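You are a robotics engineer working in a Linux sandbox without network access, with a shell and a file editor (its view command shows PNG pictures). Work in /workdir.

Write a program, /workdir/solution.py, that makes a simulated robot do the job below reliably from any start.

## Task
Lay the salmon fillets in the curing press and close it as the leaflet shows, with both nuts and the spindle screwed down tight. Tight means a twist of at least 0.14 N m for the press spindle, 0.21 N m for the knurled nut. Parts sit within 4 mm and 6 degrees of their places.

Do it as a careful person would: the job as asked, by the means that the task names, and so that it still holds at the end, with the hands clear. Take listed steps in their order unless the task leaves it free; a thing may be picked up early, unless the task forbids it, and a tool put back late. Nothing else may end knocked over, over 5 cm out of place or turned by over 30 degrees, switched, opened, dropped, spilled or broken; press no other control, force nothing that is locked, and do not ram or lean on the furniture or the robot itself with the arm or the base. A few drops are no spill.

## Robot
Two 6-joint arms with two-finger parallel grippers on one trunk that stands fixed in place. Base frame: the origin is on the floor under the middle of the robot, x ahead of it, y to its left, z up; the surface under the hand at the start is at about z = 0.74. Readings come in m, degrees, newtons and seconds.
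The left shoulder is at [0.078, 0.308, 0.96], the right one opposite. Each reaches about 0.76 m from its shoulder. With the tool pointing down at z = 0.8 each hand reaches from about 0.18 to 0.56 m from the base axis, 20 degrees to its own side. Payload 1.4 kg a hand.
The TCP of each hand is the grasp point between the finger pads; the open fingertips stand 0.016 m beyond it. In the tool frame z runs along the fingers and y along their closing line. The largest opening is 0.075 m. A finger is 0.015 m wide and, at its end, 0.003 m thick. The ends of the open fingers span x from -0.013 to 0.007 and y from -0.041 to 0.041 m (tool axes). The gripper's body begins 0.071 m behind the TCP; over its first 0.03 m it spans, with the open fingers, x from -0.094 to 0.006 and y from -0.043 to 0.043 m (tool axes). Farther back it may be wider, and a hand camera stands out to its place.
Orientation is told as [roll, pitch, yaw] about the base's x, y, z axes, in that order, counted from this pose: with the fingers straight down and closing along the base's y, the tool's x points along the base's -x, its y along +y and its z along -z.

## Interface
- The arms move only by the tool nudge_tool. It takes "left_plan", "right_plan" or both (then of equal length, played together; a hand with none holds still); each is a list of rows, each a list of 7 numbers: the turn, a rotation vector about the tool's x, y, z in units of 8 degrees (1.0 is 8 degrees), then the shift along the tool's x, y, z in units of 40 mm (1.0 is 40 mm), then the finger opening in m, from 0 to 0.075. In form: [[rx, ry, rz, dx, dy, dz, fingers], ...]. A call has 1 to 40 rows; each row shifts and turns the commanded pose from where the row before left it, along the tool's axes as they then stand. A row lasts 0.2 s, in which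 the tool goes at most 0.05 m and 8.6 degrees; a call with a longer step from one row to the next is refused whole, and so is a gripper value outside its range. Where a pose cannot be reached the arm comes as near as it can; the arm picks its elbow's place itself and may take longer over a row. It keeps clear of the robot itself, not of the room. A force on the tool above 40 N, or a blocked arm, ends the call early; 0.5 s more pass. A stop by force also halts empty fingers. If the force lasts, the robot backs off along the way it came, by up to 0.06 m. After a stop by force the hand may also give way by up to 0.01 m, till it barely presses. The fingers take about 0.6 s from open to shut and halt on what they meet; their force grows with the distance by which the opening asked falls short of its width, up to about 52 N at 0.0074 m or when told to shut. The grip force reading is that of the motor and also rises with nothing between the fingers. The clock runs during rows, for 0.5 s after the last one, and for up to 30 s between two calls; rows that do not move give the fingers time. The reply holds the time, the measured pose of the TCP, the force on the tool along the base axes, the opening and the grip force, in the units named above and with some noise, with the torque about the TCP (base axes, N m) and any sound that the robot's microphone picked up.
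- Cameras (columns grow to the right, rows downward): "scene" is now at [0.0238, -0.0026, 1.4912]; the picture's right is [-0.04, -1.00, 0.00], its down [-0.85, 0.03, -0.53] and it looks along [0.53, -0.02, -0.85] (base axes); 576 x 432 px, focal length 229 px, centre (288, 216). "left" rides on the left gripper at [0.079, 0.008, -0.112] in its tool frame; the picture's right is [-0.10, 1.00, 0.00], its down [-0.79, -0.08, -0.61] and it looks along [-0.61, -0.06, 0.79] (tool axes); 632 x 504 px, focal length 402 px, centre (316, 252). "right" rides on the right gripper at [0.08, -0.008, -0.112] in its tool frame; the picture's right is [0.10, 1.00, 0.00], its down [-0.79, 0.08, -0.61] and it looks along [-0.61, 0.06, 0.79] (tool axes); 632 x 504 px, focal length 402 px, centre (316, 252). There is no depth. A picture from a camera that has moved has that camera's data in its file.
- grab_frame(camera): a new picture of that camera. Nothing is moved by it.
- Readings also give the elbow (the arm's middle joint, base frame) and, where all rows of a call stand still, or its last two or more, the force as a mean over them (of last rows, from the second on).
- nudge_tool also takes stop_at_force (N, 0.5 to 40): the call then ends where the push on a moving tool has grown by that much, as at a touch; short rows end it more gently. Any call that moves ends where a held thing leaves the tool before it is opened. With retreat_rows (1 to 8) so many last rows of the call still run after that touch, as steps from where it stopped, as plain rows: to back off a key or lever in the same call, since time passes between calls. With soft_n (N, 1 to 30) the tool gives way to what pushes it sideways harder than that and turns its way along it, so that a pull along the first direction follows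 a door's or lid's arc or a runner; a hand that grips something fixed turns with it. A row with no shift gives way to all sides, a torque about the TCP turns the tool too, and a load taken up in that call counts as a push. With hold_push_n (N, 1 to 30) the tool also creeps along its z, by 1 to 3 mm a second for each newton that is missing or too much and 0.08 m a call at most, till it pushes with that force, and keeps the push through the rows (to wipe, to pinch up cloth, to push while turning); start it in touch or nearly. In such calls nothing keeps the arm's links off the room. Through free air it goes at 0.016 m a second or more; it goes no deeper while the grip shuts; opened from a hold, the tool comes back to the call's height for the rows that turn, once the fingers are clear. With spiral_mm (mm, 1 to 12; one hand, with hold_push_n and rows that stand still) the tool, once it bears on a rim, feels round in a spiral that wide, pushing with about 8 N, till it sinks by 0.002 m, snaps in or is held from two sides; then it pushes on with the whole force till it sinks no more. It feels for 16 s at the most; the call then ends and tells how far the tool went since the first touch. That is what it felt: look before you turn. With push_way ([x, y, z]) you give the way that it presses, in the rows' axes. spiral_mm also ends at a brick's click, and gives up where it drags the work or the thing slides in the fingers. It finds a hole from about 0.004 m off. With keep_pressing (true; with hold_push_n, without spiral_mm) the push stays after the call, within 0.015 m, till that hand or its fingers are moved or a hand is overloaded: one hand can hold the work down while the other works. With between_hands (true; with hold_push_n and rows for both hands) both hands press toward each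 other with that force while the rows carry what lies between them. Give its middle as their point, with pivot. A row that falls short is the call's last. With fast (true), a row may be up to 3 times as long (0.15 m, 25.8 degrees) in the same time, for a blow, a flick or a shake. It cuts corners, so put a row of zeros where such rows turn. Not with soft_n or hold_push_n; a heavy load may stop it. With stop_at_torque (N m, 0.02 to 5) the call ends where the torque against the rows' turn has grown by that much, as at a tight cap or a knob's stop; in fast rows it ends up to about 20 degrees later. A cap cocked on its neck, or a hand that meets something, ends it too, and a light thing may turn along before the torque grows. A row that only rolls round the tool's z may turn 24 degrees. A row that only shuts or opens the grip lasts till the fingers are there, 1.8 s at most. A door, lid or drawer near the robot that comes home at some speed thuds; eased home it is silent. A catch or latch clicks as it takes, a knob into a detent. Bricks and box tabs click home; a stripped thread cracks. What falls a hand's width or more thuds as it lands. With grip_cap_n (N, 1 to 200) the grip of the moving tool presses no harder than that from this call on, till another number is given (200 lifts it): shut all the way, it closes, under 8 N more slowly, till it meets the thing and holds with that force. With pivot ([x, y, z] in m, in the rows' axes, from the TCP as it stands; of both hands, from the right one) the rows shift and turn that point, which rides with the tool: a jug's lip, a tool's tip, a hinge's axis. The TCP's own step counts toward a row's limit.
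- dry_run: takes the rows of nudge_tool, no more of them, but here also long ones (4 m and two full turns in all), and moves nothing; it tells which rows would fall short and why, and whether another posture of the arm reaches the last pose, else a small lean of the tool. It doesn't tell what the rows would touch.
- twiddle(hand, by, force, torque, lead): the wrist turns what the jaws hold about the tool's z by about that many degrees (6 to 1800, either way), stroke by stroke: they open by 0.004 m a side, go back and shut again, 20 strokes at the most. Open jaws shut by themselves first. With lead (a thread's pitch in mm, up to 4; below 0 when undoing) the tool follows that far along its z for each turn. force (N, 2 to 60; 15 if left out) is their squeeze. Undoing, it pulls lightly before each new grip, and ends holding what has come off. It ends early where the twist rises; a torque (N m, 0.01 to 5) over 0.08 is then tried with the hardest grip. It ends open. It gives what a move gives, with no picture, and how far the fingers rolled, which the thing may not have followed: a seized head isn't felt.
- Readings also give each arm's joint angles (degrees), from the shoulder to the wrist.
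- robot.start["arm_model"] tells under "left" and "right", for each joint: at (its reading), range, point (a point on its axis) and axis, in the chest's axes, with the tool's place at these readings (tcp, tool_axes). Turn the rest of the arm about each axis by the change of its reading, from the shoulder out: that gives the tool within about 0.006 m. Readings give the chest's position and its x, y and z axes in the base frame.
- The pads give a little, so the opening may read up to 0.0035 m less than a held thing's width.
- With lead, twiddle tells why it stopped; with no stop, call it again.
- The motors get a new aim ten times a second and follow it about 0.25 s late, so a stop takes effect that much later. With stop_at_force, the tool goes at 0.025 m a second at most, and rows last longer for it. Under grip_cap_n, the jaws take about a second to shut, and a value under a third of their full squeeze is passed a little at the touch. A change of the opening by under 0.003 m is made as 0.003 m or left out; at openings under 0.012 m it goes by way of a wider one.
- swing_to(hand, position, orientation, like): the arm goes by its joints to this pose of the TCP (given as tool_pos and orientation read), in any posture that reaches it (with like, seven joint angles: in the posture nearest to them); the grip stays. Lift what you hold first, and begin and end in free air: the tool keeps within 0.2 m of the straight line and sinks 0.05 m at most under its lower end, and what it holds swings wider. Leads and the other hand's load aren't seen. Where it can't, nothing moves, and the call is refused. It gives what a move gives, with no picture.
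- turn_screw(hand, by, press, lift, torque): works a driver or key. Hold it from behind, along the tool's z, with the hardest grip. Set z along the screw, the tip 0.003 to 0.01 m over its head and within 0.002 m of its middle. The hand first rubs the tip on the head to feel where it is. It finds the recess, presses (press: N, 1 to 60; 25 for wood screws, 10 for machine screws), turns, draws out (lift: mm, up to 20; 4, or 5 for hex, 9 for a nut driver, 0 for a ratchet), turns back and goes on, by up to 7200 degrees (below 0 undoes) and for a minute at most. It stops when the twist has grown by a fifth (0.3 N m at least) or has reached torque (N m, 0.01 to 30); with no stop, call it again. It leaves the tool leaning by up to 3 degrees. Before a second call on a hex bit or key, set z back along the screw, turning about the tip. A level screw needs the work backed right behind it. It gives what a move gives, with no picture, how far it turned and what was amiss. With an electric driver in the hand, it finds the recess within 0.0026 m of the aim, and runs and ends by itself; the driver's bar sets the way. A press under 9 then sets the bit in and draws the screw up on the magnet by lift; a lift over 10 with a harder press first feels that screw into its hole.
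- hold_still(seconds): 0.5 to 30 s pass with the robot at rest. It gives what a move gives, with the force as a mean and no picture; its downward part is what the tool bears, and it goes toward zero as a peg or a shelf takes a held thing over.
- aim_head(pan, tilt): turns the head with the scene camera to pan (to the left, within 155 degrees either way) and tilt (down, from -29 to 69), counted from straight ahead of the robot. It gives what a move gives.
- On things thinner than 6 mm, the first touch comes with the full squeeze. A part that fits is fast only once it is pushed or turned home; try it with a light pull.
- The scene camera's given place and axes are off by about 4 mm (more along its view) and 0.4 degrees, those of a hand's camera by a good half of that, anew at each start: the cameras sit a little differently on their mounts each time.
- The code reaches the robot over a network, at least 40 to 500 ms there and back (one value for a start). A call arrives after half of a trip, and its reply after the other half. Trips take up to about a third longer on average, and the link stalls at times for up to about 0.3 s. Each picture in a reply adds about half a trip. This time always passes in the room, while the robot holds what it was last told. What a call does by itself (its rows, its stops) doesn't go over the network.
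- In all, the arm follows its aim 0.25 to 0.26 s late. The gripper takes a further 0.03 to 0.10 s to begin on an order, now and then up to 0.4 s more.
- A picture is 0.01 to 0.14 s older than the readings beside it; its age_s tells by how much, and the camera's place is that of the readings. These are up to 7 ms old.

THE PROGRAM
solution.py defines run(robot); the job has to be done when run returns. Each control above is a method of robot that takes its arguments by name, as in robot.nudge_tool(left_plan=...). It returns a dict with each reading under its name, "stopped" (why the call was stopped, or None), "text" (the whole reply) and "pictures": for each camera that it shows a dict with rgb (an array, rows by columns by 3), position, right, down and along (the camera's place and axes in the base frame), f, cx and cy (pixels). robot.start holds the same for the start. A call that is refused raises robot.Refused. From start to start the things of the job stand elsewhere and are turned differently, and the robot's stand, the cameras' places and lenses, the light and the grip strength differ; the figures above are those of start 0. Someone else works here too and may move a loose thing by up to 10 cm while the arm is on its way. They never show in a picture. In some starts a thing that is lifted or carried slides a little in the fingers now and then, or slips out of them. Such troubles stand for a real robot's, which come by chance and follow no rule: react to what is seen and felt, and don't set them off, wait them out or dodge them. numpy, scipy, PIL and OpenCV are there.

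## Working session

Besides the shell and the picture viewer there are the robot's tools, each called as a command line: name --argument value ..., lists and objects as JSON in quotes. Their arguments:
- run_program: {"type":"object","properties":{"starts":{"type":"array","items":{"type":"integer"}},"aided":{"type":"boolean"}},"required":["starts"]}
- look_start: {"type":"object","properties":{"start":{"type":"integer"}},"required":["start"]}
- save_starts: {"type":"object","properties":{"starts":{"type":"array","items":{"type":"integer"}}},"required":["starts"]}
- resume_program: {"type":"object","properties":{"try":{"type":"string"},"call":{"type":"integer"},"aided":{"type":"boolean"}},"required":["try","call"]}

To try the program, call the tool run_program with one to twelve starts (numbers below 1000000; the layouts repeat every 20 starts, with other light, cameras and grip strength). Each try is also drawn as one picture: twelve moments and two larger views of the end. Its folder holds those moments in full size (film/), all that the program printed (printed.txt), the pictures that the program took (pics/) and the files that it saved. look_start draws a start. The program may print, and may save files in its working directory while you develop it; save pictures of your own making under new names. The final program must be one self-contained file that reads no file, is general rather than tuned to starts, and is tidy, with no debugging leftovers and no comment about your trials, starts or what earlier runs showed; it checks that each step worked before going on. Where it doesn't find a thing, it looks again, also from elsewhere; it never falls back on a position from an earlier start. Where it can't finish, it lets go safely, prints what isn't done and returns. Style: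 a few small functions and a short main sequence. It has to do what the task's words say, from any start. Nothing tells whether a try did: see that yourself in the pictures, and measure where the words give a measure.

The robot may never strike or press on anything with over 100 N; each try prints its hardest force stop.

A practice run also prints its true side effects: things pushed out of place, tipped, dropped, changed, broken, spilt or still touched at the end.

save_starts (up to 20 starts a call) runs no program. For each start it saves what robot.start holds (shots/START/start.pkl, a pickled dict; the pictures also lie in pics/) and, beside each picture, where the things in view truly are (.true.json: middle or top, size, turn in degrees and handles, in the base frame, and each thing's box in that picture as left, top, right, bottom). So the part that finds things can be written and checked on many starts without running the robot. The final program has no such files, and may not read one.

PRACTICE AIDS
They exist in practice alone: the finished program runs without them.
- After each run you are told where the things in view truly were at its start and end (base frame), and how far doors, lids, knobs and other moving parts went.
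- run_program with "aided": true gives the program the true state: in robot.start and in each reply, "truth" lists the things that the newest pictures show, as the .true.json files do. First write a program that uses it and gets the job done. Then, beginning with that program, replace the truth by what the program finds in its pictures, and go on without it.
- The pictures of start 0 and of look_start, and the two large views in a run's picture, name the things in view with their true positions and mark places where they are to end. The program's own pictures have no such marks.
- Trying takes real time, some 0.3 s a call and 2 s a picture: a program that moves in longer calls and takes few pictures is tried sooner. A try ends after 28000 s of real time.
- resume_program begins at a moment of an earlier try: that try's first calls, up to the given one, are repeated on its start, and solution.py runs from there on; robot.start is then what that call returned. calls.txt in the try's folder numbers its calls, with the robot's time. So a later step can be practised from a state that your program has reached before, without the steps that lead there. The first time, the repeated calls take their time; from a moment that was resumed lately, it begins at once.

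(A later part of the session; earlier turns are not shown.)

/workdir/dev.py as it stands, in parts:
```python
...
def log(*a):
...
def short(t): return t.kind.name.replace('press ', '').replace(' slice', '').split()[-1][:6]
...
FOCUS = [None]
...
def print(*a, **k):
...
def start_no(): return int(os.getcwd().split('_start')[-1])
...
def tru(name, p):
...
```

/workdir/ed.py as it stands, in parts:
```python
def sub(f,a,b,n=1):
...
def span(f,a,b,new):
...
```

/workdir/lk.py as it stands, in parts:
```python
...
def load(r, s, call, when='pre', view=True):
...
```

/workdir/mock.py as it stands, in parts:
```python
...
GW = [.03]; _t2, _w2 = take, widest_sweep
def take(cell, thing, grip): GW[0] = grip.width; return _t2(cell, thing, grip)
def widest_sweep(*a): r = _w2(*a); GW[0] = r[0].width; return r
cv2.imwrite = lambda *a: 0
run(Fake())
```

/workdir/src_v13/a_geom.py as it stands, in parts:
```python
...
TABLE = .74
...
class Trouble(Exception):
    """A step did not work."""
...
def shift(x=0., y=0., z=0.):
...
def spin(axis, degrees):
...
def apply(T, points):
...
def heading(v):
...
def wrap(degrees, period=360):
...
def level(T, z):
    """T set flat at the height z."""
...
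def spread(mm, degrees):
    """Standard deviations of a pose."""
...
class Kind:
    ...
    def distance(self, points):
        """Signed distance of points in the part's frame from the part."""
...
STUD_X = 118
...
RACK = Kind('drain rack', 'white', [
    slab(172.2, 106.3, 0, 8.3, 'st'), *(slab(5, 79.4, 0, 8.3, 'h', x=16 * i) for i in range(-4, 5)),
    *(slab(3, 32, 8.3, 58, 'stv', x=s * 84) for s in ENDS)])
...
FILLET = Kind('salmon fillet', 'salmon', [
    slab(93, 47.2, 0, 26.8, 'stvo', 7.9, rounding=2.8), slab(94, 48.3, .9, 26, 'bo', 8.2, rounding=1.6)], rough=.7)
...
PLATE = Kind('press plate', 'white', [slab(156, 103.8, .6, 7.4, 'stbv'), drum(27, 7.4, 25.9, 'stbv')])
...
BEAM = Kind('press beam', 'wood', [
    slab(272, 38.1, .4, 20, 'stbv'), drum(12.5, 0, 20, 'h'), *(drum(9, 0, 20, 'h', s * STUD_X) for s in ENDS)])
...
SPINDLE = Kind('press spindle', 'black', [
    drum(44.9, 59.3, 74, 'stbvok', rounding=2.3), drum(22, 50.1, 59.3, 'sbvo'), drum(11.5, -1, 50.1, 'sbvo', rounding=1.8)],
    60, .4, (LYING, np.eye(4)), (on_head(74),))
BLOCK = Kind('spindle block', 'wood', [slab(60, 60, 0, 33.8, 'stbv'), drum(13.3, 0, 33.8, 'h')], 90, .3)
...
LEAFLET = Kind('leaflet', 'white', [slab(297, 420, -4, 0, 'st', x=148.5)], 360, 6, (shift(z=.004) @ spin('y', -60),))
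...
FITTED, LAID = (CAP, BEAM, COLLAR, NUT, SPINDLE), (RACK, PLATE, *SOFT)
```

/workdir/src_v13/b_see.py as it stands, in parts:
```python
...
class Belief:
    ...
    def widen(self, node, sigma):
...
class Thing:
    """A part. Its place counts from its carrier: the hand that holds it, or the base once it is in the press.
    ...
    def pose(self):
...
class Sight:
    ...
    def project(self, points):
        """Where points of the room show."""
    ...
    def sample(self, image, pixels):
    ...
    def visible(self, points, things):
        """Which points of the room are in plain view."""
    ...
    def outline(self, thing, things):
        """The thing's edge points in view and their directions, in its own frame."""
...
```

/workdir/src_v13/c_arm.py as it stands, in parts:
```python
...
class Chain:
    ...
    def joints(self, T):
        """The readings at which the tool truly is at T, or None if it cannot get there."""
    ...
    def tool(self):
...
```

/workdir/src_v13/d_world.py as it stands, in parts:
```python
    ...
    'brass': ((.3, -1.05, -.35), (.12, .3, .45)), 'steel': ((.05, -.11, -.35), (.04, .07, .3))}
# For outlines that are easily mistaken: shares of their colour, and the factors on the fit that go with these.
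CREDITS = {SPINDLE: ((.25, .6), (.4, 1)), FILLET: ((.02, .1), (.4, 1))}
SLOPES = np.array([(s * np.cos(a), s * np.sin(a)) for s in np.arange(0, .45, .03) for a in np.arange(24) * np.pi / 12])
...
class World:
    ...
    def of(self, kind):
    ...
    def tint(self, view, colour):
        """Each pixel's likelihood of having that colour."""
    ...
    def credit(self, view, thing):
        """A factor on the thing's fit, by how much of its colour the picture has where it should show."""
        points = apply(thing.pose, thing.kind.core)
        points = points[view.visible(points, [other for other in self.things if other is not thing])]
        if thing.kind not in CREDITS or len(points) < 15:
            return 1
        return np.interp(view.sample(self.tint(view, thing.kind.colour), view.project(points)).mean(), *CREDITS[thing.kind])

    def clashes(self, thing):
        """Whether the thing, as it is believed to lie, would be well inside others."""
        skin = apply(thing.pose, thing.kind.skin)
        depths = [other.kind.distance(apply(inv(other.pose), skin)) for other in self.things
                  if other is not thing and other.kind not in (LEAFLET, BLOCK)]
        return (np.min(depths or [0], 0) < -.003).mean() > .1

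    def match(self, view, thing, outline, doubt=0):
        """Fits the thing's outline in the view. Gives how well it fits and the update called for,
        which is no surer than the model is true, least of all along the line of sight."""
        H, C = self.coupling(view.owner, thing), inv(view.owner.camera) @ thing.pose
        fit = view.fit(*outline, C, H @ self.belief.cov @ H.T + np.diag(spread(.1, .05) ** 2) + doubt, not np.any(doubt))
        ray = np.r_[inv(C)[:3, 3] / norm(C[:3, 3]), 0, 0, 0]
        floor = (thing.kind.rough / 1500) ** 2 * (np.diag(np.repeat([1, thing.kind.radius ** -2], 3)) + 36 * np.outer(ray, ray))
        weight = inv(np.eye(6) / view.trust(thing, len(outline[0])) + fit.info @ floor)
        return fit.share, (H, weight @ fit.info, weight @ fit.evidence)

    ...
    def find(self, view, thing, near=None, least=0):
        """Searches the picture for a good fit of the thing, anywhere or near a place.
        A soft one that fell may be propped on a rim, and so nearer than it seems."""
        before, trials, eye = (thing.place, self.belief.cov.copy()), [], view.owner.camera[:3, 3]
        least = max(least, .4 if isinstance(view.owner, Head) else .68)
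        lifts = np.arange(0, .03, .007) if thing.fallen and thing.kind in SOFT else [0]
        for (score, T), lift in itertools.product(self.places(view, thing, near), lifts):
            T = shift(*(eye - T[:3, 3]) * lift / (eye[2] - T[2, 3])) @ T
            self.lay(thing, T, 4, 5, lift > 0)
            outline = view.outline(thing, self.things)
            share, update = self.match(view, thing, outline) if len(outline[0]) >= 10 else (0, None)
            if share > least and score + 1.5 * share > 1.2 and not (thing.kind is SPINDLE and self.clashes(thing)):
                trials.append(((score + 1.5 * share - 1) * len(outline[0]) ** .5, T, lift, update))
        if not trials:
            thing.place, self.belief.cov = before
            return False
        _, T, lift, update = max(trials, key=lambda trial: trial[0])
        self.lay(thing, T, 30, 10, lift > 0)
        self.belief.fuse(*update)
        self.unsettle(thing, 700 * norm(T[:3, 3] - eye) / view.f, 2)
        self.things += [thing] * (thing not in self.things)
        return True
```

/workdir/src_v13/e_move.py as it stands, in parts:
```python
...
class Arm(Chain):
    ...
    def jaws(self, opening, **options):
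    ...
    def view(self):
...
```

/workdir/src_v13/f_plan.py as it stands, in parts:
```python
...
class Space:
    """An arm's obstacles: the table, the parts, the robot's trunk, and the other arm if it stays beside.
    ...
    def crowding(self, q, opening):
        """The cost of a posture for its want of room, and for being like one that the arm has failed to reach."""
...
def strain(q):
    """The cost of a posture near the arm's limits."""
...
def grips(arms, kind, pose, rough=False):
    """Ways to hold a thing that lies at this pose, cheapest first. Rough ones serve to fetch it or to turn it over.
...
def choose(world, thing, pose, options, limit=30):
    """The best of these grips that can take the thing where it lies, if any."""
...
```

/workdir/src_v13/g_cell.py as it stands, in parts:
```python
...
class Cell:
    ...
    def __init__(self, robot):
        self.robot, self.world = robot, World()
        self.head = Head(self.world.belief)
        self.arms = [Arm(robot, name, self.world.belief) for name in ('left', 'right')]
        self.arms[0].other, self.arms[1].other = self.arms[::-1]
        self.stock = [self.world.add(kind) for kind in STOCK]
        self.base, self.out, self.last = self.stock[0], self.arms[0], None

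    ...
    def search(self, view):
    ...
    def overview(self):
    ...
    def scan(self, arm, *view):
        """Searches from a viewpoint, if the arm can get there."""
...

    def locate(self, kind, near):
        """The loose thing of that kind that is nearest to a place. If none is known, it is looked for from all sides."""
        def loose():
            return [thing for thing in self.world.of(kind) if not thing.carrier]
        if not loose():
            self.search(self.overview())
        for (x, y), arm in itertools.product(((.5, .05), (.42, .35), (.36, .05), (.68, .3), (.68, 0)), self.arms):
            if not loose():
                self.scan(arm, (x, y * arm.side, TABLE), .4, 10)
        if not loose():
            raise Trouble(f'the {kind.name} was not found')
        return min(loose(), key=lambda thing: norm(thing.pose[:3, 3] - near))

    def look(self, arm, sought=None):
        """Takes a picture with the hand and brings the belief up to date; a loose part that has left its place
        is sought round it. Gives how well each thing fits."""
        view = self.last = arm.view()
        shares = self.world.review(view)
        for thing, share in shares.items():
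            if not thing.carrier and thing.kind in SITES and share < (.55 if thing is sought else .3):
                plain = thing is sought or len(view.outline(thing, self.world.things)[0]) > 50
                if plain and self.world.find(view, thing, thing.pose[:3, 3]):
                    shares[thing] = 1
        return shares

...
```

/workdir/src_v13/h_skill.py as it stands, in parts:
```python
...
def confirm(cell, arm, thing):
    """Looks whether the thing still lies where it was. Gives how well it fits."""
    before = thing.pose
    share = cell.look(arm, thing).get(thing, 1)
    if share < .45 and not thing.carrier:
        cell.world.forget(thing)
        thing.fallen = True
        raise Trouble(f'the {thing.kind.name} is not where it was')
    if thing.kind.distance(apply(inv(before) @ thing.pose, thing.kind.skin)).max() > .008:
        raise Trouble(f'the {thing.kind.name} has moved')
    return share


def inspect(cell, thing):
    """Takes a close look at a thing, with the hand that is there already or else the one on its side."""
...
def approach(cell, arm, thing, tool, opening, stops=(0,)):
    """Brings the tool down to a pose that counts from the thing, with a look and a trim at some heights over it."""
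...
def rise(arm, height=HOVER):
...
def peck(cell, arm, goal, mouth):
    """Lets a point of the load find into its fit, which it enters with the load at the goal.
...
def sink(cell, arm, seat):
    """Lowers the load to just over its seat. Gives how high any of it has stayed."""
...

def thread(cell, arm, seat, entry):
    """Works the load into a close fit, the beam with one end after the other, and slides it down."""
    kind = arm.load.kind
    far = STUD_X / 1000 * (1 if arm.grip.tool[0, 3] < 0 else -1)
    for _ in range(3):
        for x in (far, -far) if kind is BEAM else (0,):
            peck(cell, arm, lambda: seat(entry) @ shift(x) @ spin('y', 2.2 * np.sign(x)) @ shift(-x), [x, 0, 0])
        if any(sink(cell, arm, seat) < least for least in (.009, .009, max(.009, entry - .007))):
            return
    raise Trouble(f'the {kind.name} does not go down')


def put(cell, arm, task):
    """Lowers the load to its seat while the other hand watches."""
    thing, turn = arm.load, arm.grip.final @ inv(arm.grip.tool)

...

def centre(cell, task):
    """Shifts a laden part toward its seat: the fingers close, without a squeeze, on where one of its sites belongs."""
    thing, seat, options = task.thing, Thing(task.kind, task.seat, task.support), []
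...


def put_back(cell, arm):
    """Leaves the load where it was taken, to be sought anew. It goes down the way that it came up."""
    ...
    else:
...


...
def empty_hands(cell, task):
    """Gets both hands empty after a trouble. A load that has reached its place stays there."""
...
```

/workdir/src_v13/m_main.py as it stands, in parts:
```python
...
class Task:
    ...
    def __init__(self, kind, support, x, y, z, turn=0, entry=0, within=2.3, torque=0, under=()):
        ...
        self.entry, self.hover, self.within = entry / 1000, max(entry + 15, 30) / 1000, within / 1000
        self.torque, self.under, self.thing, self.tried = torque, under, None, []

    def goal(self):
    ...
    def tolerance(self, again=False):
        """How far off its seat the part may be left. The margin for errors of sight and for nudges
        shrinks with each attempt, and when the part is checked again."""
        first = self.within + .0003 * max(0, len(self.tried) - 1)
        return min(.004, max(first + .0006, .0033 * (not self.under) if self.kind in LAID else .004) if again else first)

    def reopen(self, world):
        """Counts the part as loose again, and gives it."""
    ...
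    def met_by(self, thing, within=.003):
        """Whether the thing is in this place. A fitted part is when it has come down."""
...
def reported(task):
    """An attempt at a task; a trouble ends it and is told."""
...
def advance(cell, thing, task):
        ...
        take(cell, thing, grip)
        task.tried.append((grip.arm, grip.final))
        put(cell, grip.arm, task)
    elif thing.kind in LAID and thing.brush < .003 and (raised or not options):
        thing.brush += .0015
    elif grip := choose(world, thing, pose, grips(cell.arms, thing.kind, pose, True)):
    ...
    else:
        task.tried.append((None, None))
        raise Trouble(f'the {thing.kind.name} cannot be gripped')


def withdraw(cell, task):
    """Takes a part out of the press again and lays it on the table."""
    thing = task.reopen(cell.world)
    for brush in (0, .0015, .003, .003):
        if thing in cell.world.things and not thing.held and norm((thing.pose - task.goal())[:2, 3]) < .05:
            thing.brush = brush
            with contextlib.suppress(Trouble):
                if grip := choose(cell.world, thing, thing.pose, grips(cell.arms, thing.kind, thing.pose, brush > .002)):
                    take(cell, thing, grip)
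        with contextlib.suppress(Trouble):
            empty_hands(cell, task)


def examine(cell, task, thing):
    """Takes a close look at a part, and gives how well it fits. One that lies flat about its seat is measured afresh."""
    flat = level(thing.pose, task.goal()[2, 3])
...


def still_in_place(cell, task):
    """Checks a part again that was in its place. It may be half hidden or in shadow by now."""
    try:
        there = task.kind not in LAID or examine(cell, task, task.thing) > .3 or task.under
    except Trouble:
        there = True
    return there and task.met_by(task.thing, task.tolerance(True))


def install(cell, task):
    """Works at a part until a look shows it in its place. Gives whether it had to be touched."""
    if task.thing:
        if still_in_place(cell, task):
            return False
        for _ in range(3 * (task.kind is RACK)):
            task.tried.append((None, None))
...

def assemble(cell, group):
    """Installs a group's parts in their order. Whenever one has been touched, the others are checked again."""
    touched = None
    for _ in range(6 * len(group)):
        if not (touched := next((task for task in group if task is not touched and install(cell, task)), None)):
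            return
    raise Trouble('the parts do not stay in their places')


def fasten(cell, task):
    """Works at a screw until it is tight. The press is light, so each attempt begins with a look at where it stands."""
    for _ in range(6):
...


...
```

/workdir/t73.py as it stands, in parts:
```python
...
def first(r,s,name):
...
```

```bash
cd /workdir && ./m.sh 3 .42 44:208:175 44:208:178 44:210:220 44:210:264 44:210:210 44:203:196; sed -n '/^class Sight/,$p' src/b_see.py
```

```text
class Sight:
    """What the camera of an arm or of the head has in view."""

    def __init__(self, picture, owner):
        self.owner, self.f, self.centre = owner, picture['f'], np.array([picture['cx'], picture['cy']]) - .5
        self.free = np.pad(np.ones(np.array(picture['rgb'].shape[:2]) - 6, np.uint8), 3)

    def pixels(self, points):
        """Where points in the camera's frame show."""
        return points[..., :2] / np.maximum(points[..., 2:], .01) * self.f + self.centre

    def project(self, points):
        """Where points of the room show."""
        return self.pixels(apply(inv(self.owner.camera), points))

    def sample(self, image, pixels):
        x, y = (np.clip(np.round(pixels[..., i]).astype(int), 0, image.shape[1 - i] - 1) for i in (0, 1))
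        return image[y, x]

    def cover(self, points):
        """Masks a convex body, given in the camera's frame."""
        hull = cv2.convexHull(np.round(self.pixels(points)).astype(np.int32))
        cv2.fillConvexPoly(self.free, hull, 0)
        cv2.polylines(self.free, [hull], True, 0, 6)

    def visible(self, points, things):
        """Which points of the room are in plain view."""
        camera = self.owner.camera
        local = apply(inv(camera), points)
        k = np.flatnonzero((local[:, 2] > .03) & (self.sample(self.free, self.pixels(local)) > 0))
        for thing in things:
            if len(k):
                back = inv(thing.pose)
                k = k[~thing.kind.hides(apply(back, camera[:3, 3]), apply(back, points[k]))]
        return k

    def outline(self, thing, things):
        """The thing's edge points in view and their directions, in its own frame."""
        pose, rows = thing.pose, thing.kind.edges
        C = inv(self.owner.camera) @ pose
        points, along, n1, n2 = (rows[:, i:i + 3] for i in (0, 3, 6, 9))
        rays = inv(C)[:3, 3] - points
        first, second = (rays * n1).sum(1) > 0, (rays * n2).sum(1) > 0
        out = np.where((first == second)[:, None], n1 + n2, np.cross(along, rays))
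        out *= (np.sign((out * (n1 + n2)).sum(1)) / (norm(out, axis=1) + 1e-9))[:, None]
        points = points + out * rows[:, 13:]
        k = np.flatnonzero(np.where(rows[:, 12] > 0, first != second, first | second))
        cells = np.round(self.pixels(apply(C, points[k])) / 2.5).astype(int) @ [1, 9999]
        k = k[np.unique(cells, return_index=True)[1]]
        if thing.kind is SPINDLE:
            k = k[~thing.kind.hides(inv(C)[:3, 3], (points + .0042 * out - rays)[k])]
        k = k[self.visible(apply(pose, points[k]), [t for t in things if t is not thing or not rows[0, 12]])]
        return points[k], along[k]

    def trace(self, points, along, C):
        """Pixels, normals, and how the edges move along their normals as the thing shifts and turns."""
        local = apply(C, points)
        pixels = self.pixels(local)
        tangent = self.pixels(local + 1e-4 * along @ C[:3, :3].T) - pixels
        n = tangent[:, ::-1] * [1, -1] / (norm(tangent, axis=1, keepdims=True) + 1e-9)
        g = self.f / local[:, 2:] * np.c_[n, -(n * local[:, :2]).sum(1) / local[:, 2]] @ C[:3, :3]
        return pixels, n, np.c_[g, np.cross(points, g)]

    def promise(self, thing, things):
        """What a picture from here would tell of the thing's pose."""
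        points, along = self.outline(thing, things)
        J = self.trace(points, along, inv(self.owner.camera) @ thing.pose)[2]
        return J.T @ J * self.trust(thing, len(points))

    def trust(self, thing, count):
        """The weight of an outline point. Neighbours err alike, so many of them tell no more than a dozen."""
        blur = thing.kind.rough / 1000 * self.f / norm(thing.pose[:3, 3] - self.owner.camera[:3, 3])
        return 12 / max(count, 40) / (.1 + blur ** 2)


class View(Sight):
    """A picture."""

    def __init__(self, picture, owner):
        super().__init__(picture, owner)
        self.rgb, self.tints = picture['rgb'], None
        U, _, V = np.linalg.svd(np.c_[picture['right'], picture['down'], picture['along']])
        owner.take_place(frame(U @ V, picture['position']))
        smooth = cv2.GaussianBlur(self.rgb.astype(np.float32) + 25, (0, 0), .8)
        grey = smooth.mean(2, keepdims=True)
        self.image = grey + 2 * (smooth - grey)
        gx, gy = (cv2.Sobel(self.image, cv2.CV_32F, *o, scale=.125) / grey for o in ((1, 0), (0, 1)))
        xx, xy, yy = (gx * gx).mean(2), (gx * gy).mean(2), (gy * gy).mean(2)
        size = np.sqrt(xx + yy) + 1e-6
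        self.noise = 1.3 * np.percentile(size * grey[..., 0], 40)
        self.grain = np.dstack([xx - yy, 2 * xy]) / (size * (size + .03))[..., None]

    def blank(self, image, things):
        """The image with the hand and these things wiped out."""
        image = image * self.free
        for thing in things:
            local = apply(inv(self.owner.camera) @ thing.pose, skin_of(thing.kind.body, .02))
            if (local[:, 2] > .03).any():
                cv2.fillConvexPoly(image, cv2.convexHull(self.pixels(local[local[:, 2] > .03]).round().astype(np.int32)), 0)
        return image

    def edges(self, pixels, n, reach):
        """The offset along n to the likeliest edge, and its contrast beyond the picture's noise."""
        d = np.arange(-reach - 1, reach + 1.01, .5)
        line = pixels[:, None] + n[:, None] * d[:, None]
        profile = sum(cv2.remap(self.image, (line + o * n[:, None, ::-1] * [1, -1]).astype(np.float32), None,
                                cv2.INTER_LINEAR, borderMode=cv2.BORDER_REPLICATE) for o in (-1, 0, 1))
        slope = np.sqrt(((profile[:, 2:] - profile[:, :-2]) ** 2).mean(2))
        peak = (slope[:, 1:-1] >= slope[:, 2:]) & (slope[:, 1:-1] > slope[:, :-2])
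        contrast = peak * np.maximum(slope[:, 1:-1] - 3 * self.noise, 0) / profile[:, 2:-2].mean(2)
        i, j = np.arange(len(n)), (np.sqrt(contrast) * np.exp(-(d[2:-2] / reach) ** 2)).argmax(1)
        a, b, c = slope[i, j], slope[i, j + 1], slope[i, j + 2]
        offset = d[j + 2] + .25 * (a - c) / np.minimum(a - 2 * b + c, -1e-9) * peak[i, j]
        return offset, contrast[i, j] * self.sample(self.free, pixels)

    def slide(self, points, along, C, cov, reach):
        """Tries likely poses and shifts in the picture; gives the pixels where the outline lies best on edges."""
        grain = cv2.GaussianBlur(self.grain * self.free[..., None], (0, 0), .8 + reach / 40)
        grain = np.pad(grain, ((reach, reach), (reach, reach), (0, 0)))
        middle = self.pixels(apply(C, points)).mean(0)
        far = np.hypot(*np.ogrid[-reach:reach + 1, -reach:reach + 1]) / reach
        draws = np.random.default_rng(0).multivariate_normal(np.zeros(6), cov, min(reach, 40), check_valid='ignore')
        best = (-np.inf, None)
        for error in [np.zeros(6), *draws]:
            pixels, n, _ = self.trace(points, along, C @ twist(error))
            pixels += middle - pixels.mean(0)
            k = np.flatnonzero(self.sample(self.free, pixels))[::1 + len(n) // 150]
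            score = np.zeros(far.shape)
            for (x, y), (a, b) in zip(np.round(pixels[k]).astype(int), n[k]):
                score += grain[y:y + 2 * reach + 1, x:x + 2 * reach + 1] @ np.float32([a * a - b * b, 2 * a * b])
            score = score / (len(k) + 1) - .06 * far ** 2
            if score.max() > best[0]:
                best = score.max(), pixels + np.unravel_index(score.argmax(), score.shape)[::-1] - reach
        return best[1]

    def refine(self, points, along, C, prior, error, reaches):
        """Draws the outline onto the nearest edges. Lines of it that fall together count only once."""
        for reach in reaches:
            pixels, n, J = self.trace(points, along, C @ twist(error))
            offset, contrast = self.edges(pixels, n, reach)
            weight = np.minimum(contrast / .06, 1) ** 2 / (1 + (offset / (.4 * reach)) ** 2) ** 2
            info = J.T @ (J * weight[:, None])
            evidence = J.T @ (weight * offset) + info @ error
            error = solve(info + prior, evidence)
        alone = min(1, crowd(self.pixels(apply(C, points))) / crowd(pixels))
        return Fit(alone * np.mean(np.minimum(contrast / .03, 1) ** 2 * (abs(offset) < 1.2)), error, info, evidence)

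    def fit(self, points, along, C, cov, thorough=False):
        """Fits an outline whose pose C is off by cov, from where it is and from where it slides to.
        A thorough fit also starts from four sides, as lines that run close together are easily mixed up."""
        prior, error = inv(cov), np.zeros(6)
        J = self.trace(points, along, C)[2]
        doubt = np.sqrt(((J @ cov) * J).sum(1).max())
        reaches = (8, 8, 6, 5, 4, 3, 3, 2, 2)[0 if doubt > 8 else 3 if doubt > 3 else 5:]
        fits = [self.refine(points, along, C, prior, error, reaches)]
        if doubt > 1.2 and fits[0].share < .93:
            goal = self.slide(points, along, C, cov, int(min(3 * doubt + 2, 90)))
            for _ in range(3):
                pixels, n, J = self.trace(points, along, C @ twist(error))
                error = error + solve(J.T @ J + prior, J.T @ ((goal - pixels) * n).sum(1) - prior @ error)
            fits.append(self.refine(points, along, C, prior, error, reaches))
        if thorough and doubt > 3:
            fits += [self.refine(points, along, C, prior, side * cov[i] / cov[i, i] ** .5, reaches[-5:])
                     for i in (0, 1) for side in ENDS]
        return max(fits, key=lambda fit: fit.share - .003 * fit.error @ prior @ fit.error)
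```

View /workdir/pics/a.png

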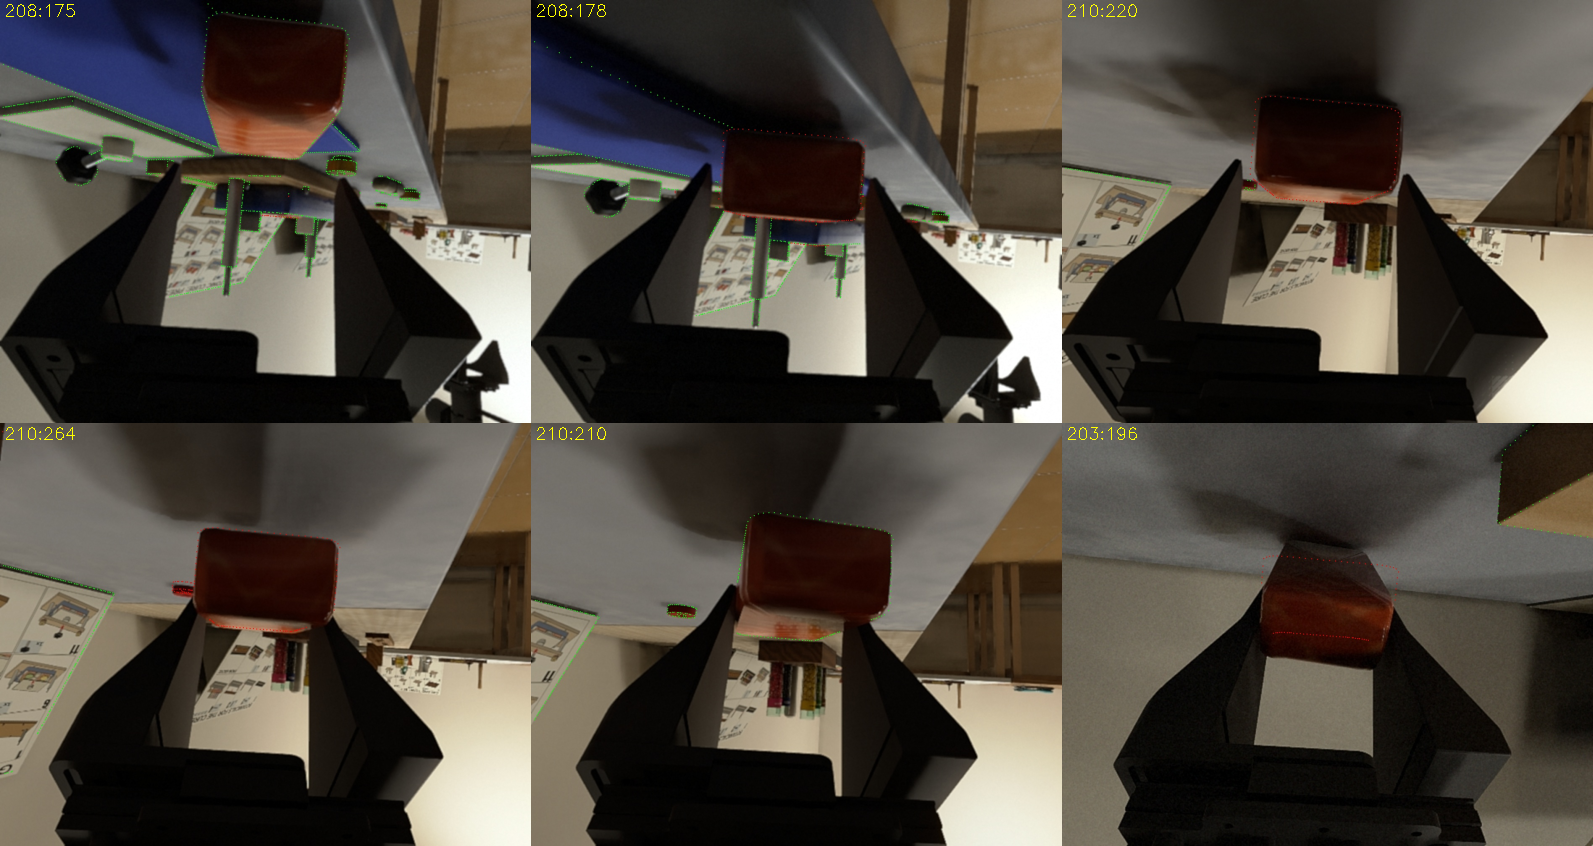

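```bash
cd /workdir && cat > u7.py <<'EOF'
from lk import *
for s,c in ((208,175),(208,178),(208,189),(210,220),(210,264),(210,210),(203,196)):
    cell,arm,v,R=load(44,s,c); w=cell.world
    t=min(w.of(FILLET),key=lambda t:norm((t.pose-arm.tool)[:3,3]))
    p=apply(t.pose,t.kind.core); p=p[v.visible(p,[o for o in w.things if o is not t])]
    print(s,c,len(p),{n:round(float(v.sample(w.tint(v,n),v.project(p)).mean()),3) for n in ('salmon','red','black')},np.median(v.sample(v.rgb,v.project(p)),0), round(w.match(v,t,v.outline(t,w.things))[0],2), 'whole', round(float(np.median(w.tint(v,'salmon red'))),4), round(float(np.percentile(w.tint(v,'salmon red'),85)),4))
EOF
python3 u7.py
```

```text
208 175 80 {'salmon': 0.261, 'red': 0.562, 'black': 0.0} [53.  16.5  5. ] 0.91 whole 0.0151 0.1656
208 178 80 {'salmon': 0.032, 'red': 0.755, 'black': 0.0} [32.   7.   2.5] 0.8 whole 0.0188 0.1267
208 189 80 {'salmon': 0.023, 'red': 0.773, 'black': 0.0} [30.  7.  2.] 0.84 whole 0.0185 0.1294
210 220 80 {'salmon': 0.012, 'red': 0.871, 'black': 0.0} [28.  5.  2.] 0.86 whole 0.0121 0.1192
210 264 80 {'salmon': 0.031, 'red': 0.843, 'black': 0.0} [37.  7.  2.] 0.89 whole 0.0113 0.0906
210 210 78 {'salmon': 0.06, 'red': 0.71, 'black': 0.008} [38.   9.5  3. ] 0.79 whole 0.0134 0.1623
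203 196 67 {'salmon': 0.332, 'red': 0.455, 'black': 0.0} [59. 19.  6.] 0.44 whole 0.0181 0.0851
```

```bash
cd /workdir && cat > p1.py <<'EOF'
from ed import *
sub('d_','''shares of their colour, and the factors on the fit that go with these.
CREDITS = {SPINDLE: ((.25, .6), (.4, 1)), FILLET: ((.02, .1), (.4, 1))}''','''their colours, and the shares of these between which a fit gains credit.
CREDITS = {SPINDLE: ('black', (.25, .6)), FILLET: ('salmon red', (.12, .35))}''')
sub('d_','''        return np.interp(view.sample(self.tint(view, thing.kind.colour), view.project(points)).mean(), *CREDITS[thing.kind])''','''        colours, shares = CREDITS[thing.kind]
        return np.interp(view.sample(self.tint(view, colours), view.project(points)).mean(), shares, (.4, 1))''')
span('d_','    def clashes','    def match','''    def shadow(self, view, thing):
        """Whether a black thing's fit is likely just a shadow: it would be well inside others, or mostly hidden after a fall."""
        skin = apply(thing.pose, thing.kind.skin)
        depths = [other.kind.distance(apply(inv(other.pose), skin)) for other in self.things
                  if other is not thing and other.kind not in (LEAFLET, BLOCK)]
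        hidden = thing.fallen and len(view.outline(thing, self.things)[0]) < .55 * len(view.outline(thing, [])[0])
        return hidden or (np.min(depths or [0], 0) < -.003).mean() > .1

''')
sub('d_','self.clashes(thing)','self.shadow(view, thing)')
span('g_','    def locate','    def look','''    def locate(self, kind, near):
        """The loose thing of that kind that is nearest to a place. If none is known, it is looked for from above
        and from all sides; after a false find the search goes on with the next view."""
        spots = list(itertools.product(((.5, .05), (.42, .35), (.36, .05), (.68, .3), (.68, 0)), self.arms))
        for _ in range(len(spots) + 2):
            if loose := [thing for thing in self.world.of(kind) if not thing.carrier]:
                return min(loose, key=lambda thing: norm(thing.pose[:3, 3] - near))
            if self.searches:
                (x, y), arm = spots[self.searches - 1]
                self.scan(arm, (x, y * arm.side, TABLE), .4, 10)
            else:
                self.search(self.overview())
            self.searches = (self.searches + 1) % (len(spots) + 1)
        raise Trouble(f'the {kind.name} was not found')

''')
sub('g_','self.base, self.out, self.last = self.stock[0], self.arms[0], None','self.base, self.out, self.last, self.searches = self.stock[0], self.arms[0], None, 0')
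sub('h_','''        raise Trouble(f'the {thing.kind.name} has moved')
    return share''','''        raise Trouble(f'the {thing.kind.name} has moved')
    if share > .7:
        cell.searches = 0
    return share''')
span('h_','def thread','def put','''def thread(cell, arm, seat, entry):
    """Works the load into a close fit and slides it down. The beam goes on aslant, its far end first."""
    thing = arm.load
    far = (thing.kind is BEAM) * (1 if arm.grip.tool[0, 3] < 0 else -1)
    mouths = [(end * far * STUD_X / 1000, 0, 0) for end in (1, -1)[:1 + abs(far)]]
    for _ in range(4):
        for x, _, _ in mouths:
            peck(cell, arm, lambda: seat(entry) @ shift(x) @ spin('y', 2.4 * far) @ shift(-x), [x, 0, 0])
        entered = apply(thing.pose - seat(entry), mouths)[:, 2].max() < -.002
        if entered and any(sink(cell, arm, seat) < least for least in (.009, .009, max(.009, entry - .007))):
            return
    raise Trouble(f'the {thing.kind.name} does not go down')


''')
span('h_','def centre','def put_back','''def centre(cell, thing, seat):
    """Shifts a thing toward a seat on the base: the fingers close, without a squeeze, on where one of its sites belongs."""
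    seat, options = Thing(thing.kind, level(seat, thing.place[2, 3]), cell.base), []
    off = inv(seat.pose) @ thing.pose
    off = off @ spin('z', wrap(heading(off[:3, 0]), thing.kind.period or 1) - heading(off[:3, 0]))
    turns = [spin('z', turn) for turn in range(0, 360, thing.kind.period or 15)]
    for grip, turn, gap in itertools.product(grips(cell.arms, thing.kind, seat.pose), turns, (.007, .013)):
        miss, q = abs((inv(turn @ grip.site) @ off @ turn @ grip.site)[1, 3]), grip.arm.joints(seat.pose @ turn @ grip.tool)
        opening = grip.width + 2 * miss + gap
        if miss > .001 and strain(q) < 3 and (cost := strain(q) + Space(cell.world, grip.arm).crowding(q, opening)) < np.inf:
            options.append(grip._replace(cost=grip.cost + cost - 2000 * miss, tool=turn @ grip.tool, opening=opening))
    if not options:
        raise Trouble(f'the {thing.kind.name} cannot be shifted')
    grip = min(options, key=lambda grip: grip.cost)
    approach(cell, grip.arm, seat, grip.tool, grip.opening, (grip.depth + .005, 0))
    for gap in (.0005, .0045):
        grip.arm.jaws(grip.width + gap)
    rise(grip.arm)


''')
sub('m_','''        self.torque, self.under, self.thing, self.tried = torque, under, None, []
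''','''        self.torque, self.under, self.thing, self.tried, self.attempts = torque, under, None, [], 0

    @property
    def handle(self):
        """That by which a laden part is shifted: the plate goes with its cap."""
        return self.kind is PLATE and self.under[0].thing or self.thing
''')
sub('m_','max(0, len(self.tried) - 1)','max(0, self.attempts - 1)')
sub('m_','''        take(cell, thing, grip)
        task.tried.append((grip.arm, grip.final))
''','''        task.tried.append((grip.arm, grip.final))
        take(cell, thing, grip)
        task.attempts += 1
''')
sub('m_','task.tried.append((None, None))','task.attempts += 1',0)
span('m_','def withdraw','def examine','''def withdraw(cell, task):
    """Takes a part out of the press again and lays it on the table."""
    for brush in (0, .0015, .003, .003, .003, .003) if task.reopen(cell.world) else ():
        with reported(task):
            empty_hands(cell, task)
            thing = cell.locate(task.kind, task.goal()[:3, 3])
            if norm((thing.pose - task.goal())[:2, 3]) > .05:
                return
            inspect(cell, thing)
            thing.brush = brush
            if grip := choose(cell.world, thing, thing.pose, grips(cell.arms, thing.kind, thing.pose, brush > .002)):
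                take(cell, thing, grip)


''')
span('m_','def still_in_place','def install','''def still_in_place(cell, task):
    """Checks a part again that was in its place. It may be half hidden or in shadow by now."""
    if task.handle is not task.thing:
        cell.world.belief.widen(task.handle, spread((2, 2, 0), 0))
    try:
        there = task.kind not in LAID or examine(cell, task, task.thing) > .3 or task.under
    except Trouble:
        there = True
    centred = not task.under or norm((task.handle.pose - task.goal())[:2, 3]) < task.tolerance(True) + .0004
    return there and centred and task.met_by(task.thing, task.tolerance(True))


''')
sub('m_','range(3 * (task.kind is RACK))','range(4 if task.under else 0)')
sub('m_','centre(cell, task)','centre(cell, task.handle, task.seat)')
span('m_','def assemble','def fasten','''def assemble(cell, group):
    """Installs a group's parts in their order. Whenever one has been touched, the others are checked again."""
    touched = None
    for _ in range(6 * len(group)):
        touched = next((task for task in group if not (task is touched and task.thing) and install(cell, task)), None)
        if not touched:
            return
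    raise Trouble('the parts do not stay in their places')


''')
EOF
python3 p1.py; cat > x15.py <<'EOF'
_centre = centre
def centre(cell, thing, seat):
    log('CENTRE', short(thing), thing.place[:3, 3] * 1000); FOCUS[0] = thing
    _centre(cell, thing, seat); log('CENTRED', tru(thing.kind.name, thing.pose[:3, 3]), tru('press base', thing.pose[:3, 3]))
_assemble = assemble
def assemble(cell, group):
    _assemble(cell, group); n = start_no()
    if group[0].kind is PLATE and n % 3 == 2:
        task = group[0]; log('KICK')
        with reported(task): centre(cell, task.handle, shift(.006 * np.cos(n), .006 * np.sin(n)) @ task.seat)
        _assemble(cell, group); log('KICK DONE')
EOF
grep -n "def level" -A4 src/a_geom.py; grep -n "def widen" -A4 src/*.py;  grep -n "def apply" -A4 src/a_geom.py; grep -n "def wrap" -A3 src/a_geom.py; ./build.sh x15.py && python3 mock.py 17; for s in 17; do grep -E "PRINT|CENTRE|KICK|SWEEP|Error|error" /tmp/mock_start$s/log.txt | cut -c1-170 | head -7; grep -A28 "TAKE beam" /tmp/mock_start$s/log.txt | grep off | cut -c1-140; done
```

```text
87:def level(T, z):
88-    """T set flat at the height z."""
89-    return shift(T[0, 3], T[1, 3], z) @ spin('z', heading(T[:3, 0]))
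90-
91-
src/b_see.py:29:    def widen(self, node, sigma):
src/b_see.py-30-        self.cov[node.at, node.at] += sigma ** 2
src/b_see.py-31-
src/b_see.py-32-    def fuse(self, H, info, evidence):
src/b_see.py-33-        gain = self.cov @ H.T @ inv(np.eye(6) + info @ H @ self.cov @ H.T)
63:def apply(T, points):
64-    return np.asarray(points) @ T[:3, :3].T + T[:3, 3]
65-
66-
67-def heading(v):
71:def wrap(degrees, period=360):
72-    return (degrees + period / 2) % period - period / 2
73-
74-
2416 solution.py
Stopped, as the knurled nut is not tight. Not done: knurled nut, knurled nut, press spindle
[392  498.6] KICK
[392  498.6] CENTRE cap [ 0.  -0.  89.5]
[401  509.0] CENTRED  
[403  511.8] KICK DONE
[647  780.4] PRINT knurled nut: the knurled nut does not catch its thread
[776  900.8] PRINT knurled nut: the knurled nut does not catch its thread
[904 1021.8] PRINT knurled nut: the knurled nut does not catch its thread
[428  555.0] look l 0.1s w38.0 beam 0.90  inhand [-12.    0.   33.3] off [ 0.  -0.1 51. ] turn 0.0 lean 0.0 | low:
[430  558.4] look l 0.1s w38.0 beam 0.90  inhand [-12.    0.   33.3] off [ 0.  -0.1 51. ] turn 0.0 lean 0.0 | low:
[431  558.4] look r 0.1s w75.0 beam 0.90  inhand [-12.    0.   33.3] off [ 0.  -0.1 51. ] turn 0.0 lean 0.0 | low:
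[433  559.8] look l 0.1s w38.0 beam 0.90  inhand [-12.    0.   33.3] off [-0.1 -0.  45.9] turn 0.0 lean 2.4 | low:
[434  559.8] look r 0.1s w75.0 beam 0.90  inhand [-12.    0.   33.3] off [-0.1 -0.  45.9] turn 0.0 lean 2.4 | low:
[436  562.4] look l 0.1s w38.0 beam 0.90  inhand [-12.    0.   33.3] off [-0.1 -0.  35.9] turn -0.0 lean 3.0 | low:
[437  562.4] look r 0.1s w75.0 beam 0.90  inhand [-12.    0.   33.3] off [-0.1 -0.  35.9] turn -0.0 lean 3.0 | low:
[439  563.8] look l 0.1s w38.0 beam 0.90  inhand [-12.    0.   33.3] off [ 0.1 -0.  36.1] turn 0.0 lean 2.4 | low:
[440  563.8] look r 0.1s w75.0 beam 0.90  inhand [-12.    0.   33.3] off [ 0.1 -0.  36.1] turn 0.0 lean 2.4 | low:
```

```bash
cd /workdir && cp -r src src_v14 && cat build.sh && cat x15.py && ls && wc -l src/* solution.py
```

```text
#!/bin/bash
# build.sh [experiment.py]: dev build; with "final" the plain program
cd /workdir
if [ "$1" = final ]; then cat src/*.py > solution.py; else (echo "import os; os.environ['OMP_NUM_THREADS']=os.environ['OPENBLAS_NUM_THREADS']='1'"; cat src/*.py dev.py $1) > solution.py; fi
python3 -c "import ast;ast.parse(open('solution.py').read())" && wc -l solution.py
_centre = centre
def centre(cell, thing, seat):
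    log('CENTRE', short(thing), thing.place[:3, 3] * 1000); FOCUS[0] = thing
    _centre(cell, thing, seat); log('CENTRED', tru(thing.kind.name, thing.pose[:3, 3]), tru('press base', thing.pose[:3, 3]))
_assemble = assemble
def assemble(cell, group):
    _assemble(cell, group); n = start_no()
    if group[0].kind is PLATE and n % 3 == 2:
        task = group[0]; log('KICK')
        with reported(task): centre(cell, task.handle, shift(.006 * np.cos(n), .006 * np.sin(n)) @ task.seat)
        _assemble(cell, group); log('KICK DONE')
armdata.pkl
armfit.pkl
armfit2.pkl
armfit3.pkl
audit.py
base.py
body.pkl
build.sh
cal.py
calib.pkl
dev.py
dims.py
e1.py
e2.py
e3.py
e4.py
e5.py
ed.py
errs.py
ev.sh
finger.pkl
fits.pkl
hue.pkl
kin.py
lg.sh
lib.py
lk.py
m.sh
main0.py
mock.py
mont.py
mount.pkl
noise.pkl
nud.py
o1.txt
o2.txt
p1.py
pics
pm.py
poses.pkl
rec.py
rp.py
runs
shots
slips.py
solution.py
src
src_v1
src_v10
src_v11
src_v12
src_v13
src_v14
src_v2
src_v3
src_v4
src_v5
src_v6
src_v7
src_v8
src_v9
st.sh
start0
t1.py
t10.py
t11.py
t12.py
t13.py
t14.py
t15.py
t16.py
t17.py
t18.py
t19.py
t2.py
t20.py
t21.py
t22.py
t23.py
t24.py
t26.py
t27.py
t28.py
t29.py
t3.py
t30.py
t31.py
t32.py
t33.py
t34.py
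t35.py
t36.py
t37.py
t38.py
t39.py
t4.py
t40.py
t41.py
t42.py
t43.npy
t43.py
t44.py
t45.py
t46.py
t47.py
t48.py
t49.py
t5.py
t50.py
t51.py
t52.py
t53.py
t54.py
t55.py
t56.py
t57.py
t58.py
t59.py
t6.py
t60.py
t61.py
t62.py
t63.py
t64.py
t65.py
t66.py
t67.py
t68.py
t69.py
t7.py
t70.py
t71.py
t72.py
t73.py
t74.py
t75.py
t76.py
t77.py
t78.py
t79.py
t8.py
t80.py
t81.py
t82.py
t83.py
t84.py
t85.py
t86.py
t87.py
t88.py
t89.py
t9.py
t90.py
t91.py
t92.py
t93.py
t94.py
t95.py
t96.py
t97.py
t98.py
t99.py
tr.py
track.py
trc.py
u1.py
u2.py
u3.py
u4.py
u5.py
u6.py
u7.py
vis.py
x0.py
x1.py
x10.py
x11.py
x12.py
x13.py
x14.py
x15.py
x2.py
x3.py
x4.py
x5.py
x6.py
x7.py
x8.py
x9.py
xq.py
xr.py
   273 src/a_geom.py
   261 src/b_see.py
   159 src/c_arm.py
   245 src/d_world.py
   154 src/e_move.py
   390 src/f_plan.py
   168 src/g_cell.py
   272 src/h_skill.py
   113 src/i_screw.py
   192 src/m_main.py
  2416 solution.py
  4643 total
```

```bash
cd /workdir && ./build.sh x15.py && cat src/m_main.py
```

```text
2416 solution.py


# ---------------------------------------------------------------- the job

class Task:
    """A part's seat on its support (mm), the height over it at which the part enters, how closely it is laid,
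    and the twist that it needs. A screw's seat is where its thread begins."""

    def __init__(self, kind, support, x, y, z, turn=0, entry=0, within=2.3, torque=0, under=()):
        self.kind, self.support, self.seat = kind, support, shift(x / 1000, y / 1000, z / 1000) @ spin('z', turn)
        self.entry, self.hover, self.within = entry / 1000, max(entry + 15, 30) / 1000, within / 1000
        self.torque, self.under, self.thing, self.tried, self.attempts = torque, under, None, [], 0

    @property
    def handle(self):
        """That by which a laden part is shifted: the plate goes with its cap."""
        return self.kind is PLATE and self.under[0].thing or self.thing

    def goal(self):
        return self.support.pose @ self.seat

    def tolerance(self, again=False):
        """How far off its seat the part may be left. The margin for errors of sight and for nudges
        shrinks with each attempt, and when the part is checked again."""
        first = self.within + .0003 * max(0, self.attempts - 1)
        return min(.004, max(first + .0006, .0033 * (not self.under) if self.kind in LAID else .004) if again else first)

    def reopen(self, world):
        """Counts the part as loose again, and gives it."""
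        thing, self.thing = self.thing, None
        if thing:
            world.hand_over(thing, None, thing.pose, spread(1, 1))
        return thing

    def met_by(self, thing, within=.003):
        """Whether the thing is in this place. A fitted part is when it has come down."""
        off = inv(self.goal()) @ thing.pose
        height = max(off[2, 3], 0) if self.torque else abs(off[2, 3])
        turn = wrap(heading(off[:3, 0]), 180) * (self.kind.period == 180)
        return norm(off[:2, 3]) < within * (1 + (self.kind in FITTED)) and height < within and abs(turn) < 4.5 and lean(off) < 5


def leaflet(cell):
    """The leaflet's parts in their order, in groups of those that may nudge each other."""
    base, plate = cell.base, cell.stock[STOCK.index(PLATE)]
    filling = [*(Task(FILLET, base, end * 46, 0, 36, 90, 18) for end in ENDS), Task(SACHET, base, 0, 0, 36, 90, 22, 2.8)]
    cap = Task(CAP, plate, 0, 0, 17.5, entry=8.5)
    return [[Task(DISH, base, 0, 0, 24, entry=6)],
            [Task(RACK, base, 0, 0, 28, entry=32, within=2, under=filling), *filling],
            [Task(kind, base, x, y, 62) for kind, x, y in
             ((CUCUMBER, 46, -23), (LEMON, -46, -23), (LEMON, 46, 23), (CUCUMBER, -46, 23))],
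            [Task(PLATE, base, 0, 0, 72, entry=14, within=2, under=[cap]), cap],
            [Task(BEAM, base, 0, 0, 128.2, entry=36)],
            [Task(COLLAR, base, end * STUD_X, 0, 148.2, entry=16) for end in ENDS],
            [Task(NUT, base, end * STUD_X, 0, 164, torque=.21) for end in ENDS],
            [Task(SPINDLE, base, 0, 0, 128.2, entry=21, torque=.14)]]


@contextlib.contextmanager
def reported(task):
    """An attempt at a task; a trouble ends it and is told."""
    try:
        yield
    except Trouble as trouble:
        print(f'{task.kind.name}: {trouble}')


def advance(cell, thing, task):
    """Puts the thing in its place, or if no grip allows that, somewhere handier."""
    world, pose = cell.world, thing.pose
    options, raised = placings(world, cell.arms, thing, pose, task), pose[2, 3] > TABLE + .02
    if grip := choose(world, thing, pose, options):
        task.tried.append((grip.arm, grip.final))
        take(cell, thing, grip)
        task.attempts += 1
        put(cell, grip.arm, task)
    elif thing.kind in LAID and thing.brush < .003 and (raised or not options):
        thing.brush += .0015
    elif grip := choose(world, thing, pose, grips(cell.arms, thing.kind, pose, True)):
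        take(cell, thing, grip)
        set_down(cell, grip.arm, task)
    elif not raised:
        draw(cell, thing)
    else:
        task.attempts += 1
        raise Trouble(f'the {thing.kind.name} cannot be gripped')


def withdraw(cell, task):
    """Takes a part out of the press again and lays it on the table."""
    for brush in (0, .0015, .003, .003, .003, .003) if task.reopen(cell.world) else ():
        with reported(task):
            empty_hands(cell, task)
            thing = cell.locate(task.kind, task.goal()[:3, 3])
            if norm((thing.pose - task.goal())[:2, 3]) > .05:
                return
            inspect(cell, thing)
            thing.brush = brush
            if grip := choose(cell.world, thing, thing.pose, grips(cell.arms, thing.kind, thing.pose, brush > .002)):
                take(cell, thing, grip)


def examine(cell, task, thing):
    """Takes a close look at a part, and gives how well it fits. One that lies flat about its seat is measured afresh."""
    flat = level(thing.pose, task.goal()[2, 3])
    if task.kind in LAID and abs(apply(thing.pose - flat, task.kind.skin)).max() < .006:
        cell.world.hand_over(thing, thing.carrier, flat, spread((2.5, 2.5, .4), (.4, .4, 3)))
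    return inspect(cell, thing)


def still_in_place(cell, task):
    """Checks a part again that was in its place. It may be half hidden or in shadow by now."""
    if task.handle is not task.thing:
        cell.world.belief.widen(task.handle, spread((2, 2, 0), 0))
    try:
        there = task.kind not in LAID or examine(cell, task, task.thing) > .3 or task.under
    except Trouble:
        there = True
    centred = not task.under or norm((task.handle.pose - task.goal())[:2, 3]) < task.tolerance(True) + .0004
    return there and centred and task.met_by(task.thing, task.tolerance(True))


def install(cell, task):
    """Works at a part until a look shows it in its place. Gives whether it had to be touched."""
    if task.thing:
        if still_in_place(cell, task):
            return False
        for _ in range(4 if task.under else 0):
            task.attempts += 1
            with reported(task):
                centre(cell, task.handle, task.seat)
            if still_in_place(cell, task):
                return True
        for upper in task.under[::-1]:
            withdraw(cell, upper)
    again = bool(task.reopen(cell.world))
    for _ in range(36):
        with reported(task):
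            empty_hands(cell, task)
            thing = cell.locate(task.kind, task.goal()[:3, 3])
            share = examine(cell, task, thing)
            if task.met_by(thing, task.tolerance(again)):
                task.thing = thing
                cell.world.hand_over(thing, cell.base, thing.pose, spread(.5, .5))
                return not again
            if thing.fallen or share < .8 and thing.pose[2, 3] < TABLE + .02:
                if cell.world.find(cell.last, thing, thing.pose[:3, 3], share + .06):
                    inspect(cell, thing)
            again = False
            advance(cell, thing, task)
    empty_hands(cell, task)
    raise Trouble(f'the {task.kind.name} is not in its place')


def assemble(cell, group):
    """Installs a group's parts in their order. Whenever one has been touched, the others are checked again."""
    touched = None
    for _ in range(6 * len(group)):
        touched = next((task for task in group if not (task is touched and task.thing) and install(cell, task)), None)
        if not touched:
            return
    raise Trouble('the parts do not stay in their places')


def fasten(cell, task):
    """Works at a screw until it is tight. The press is light, so each attempt begins with a look at where it stands."""
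    for _ in range(6):
        install(cell, task)
        with reported(task):
            cell.world.unsettle(cell.base, 3, 6)
            cell.watch(cell.out, cell.base)
            cell.look(cell.out)
            return tighten(cell, task)
    raise Trouble(f'the {task.kind.name} is not tight')


def run(robot):
    cell = Cell(robot)
    groups = leaflet(cell)
    try:
        cell.survey()
        while groups:
            assemble(cell, groups[0])
            for task in groups[0]:
                if task.torque:
                    fasten(cell, task)
            groups.pop(0)
        print('The press is packed and screwed down.')
    except Trouble as trouble:
        print(f'Stopped, as {trouble}. Not done:', ', '.join(task.kind.name for group in groups for task in group))
    with contextlib.suppress(Trouble):
        cell.clear()
```

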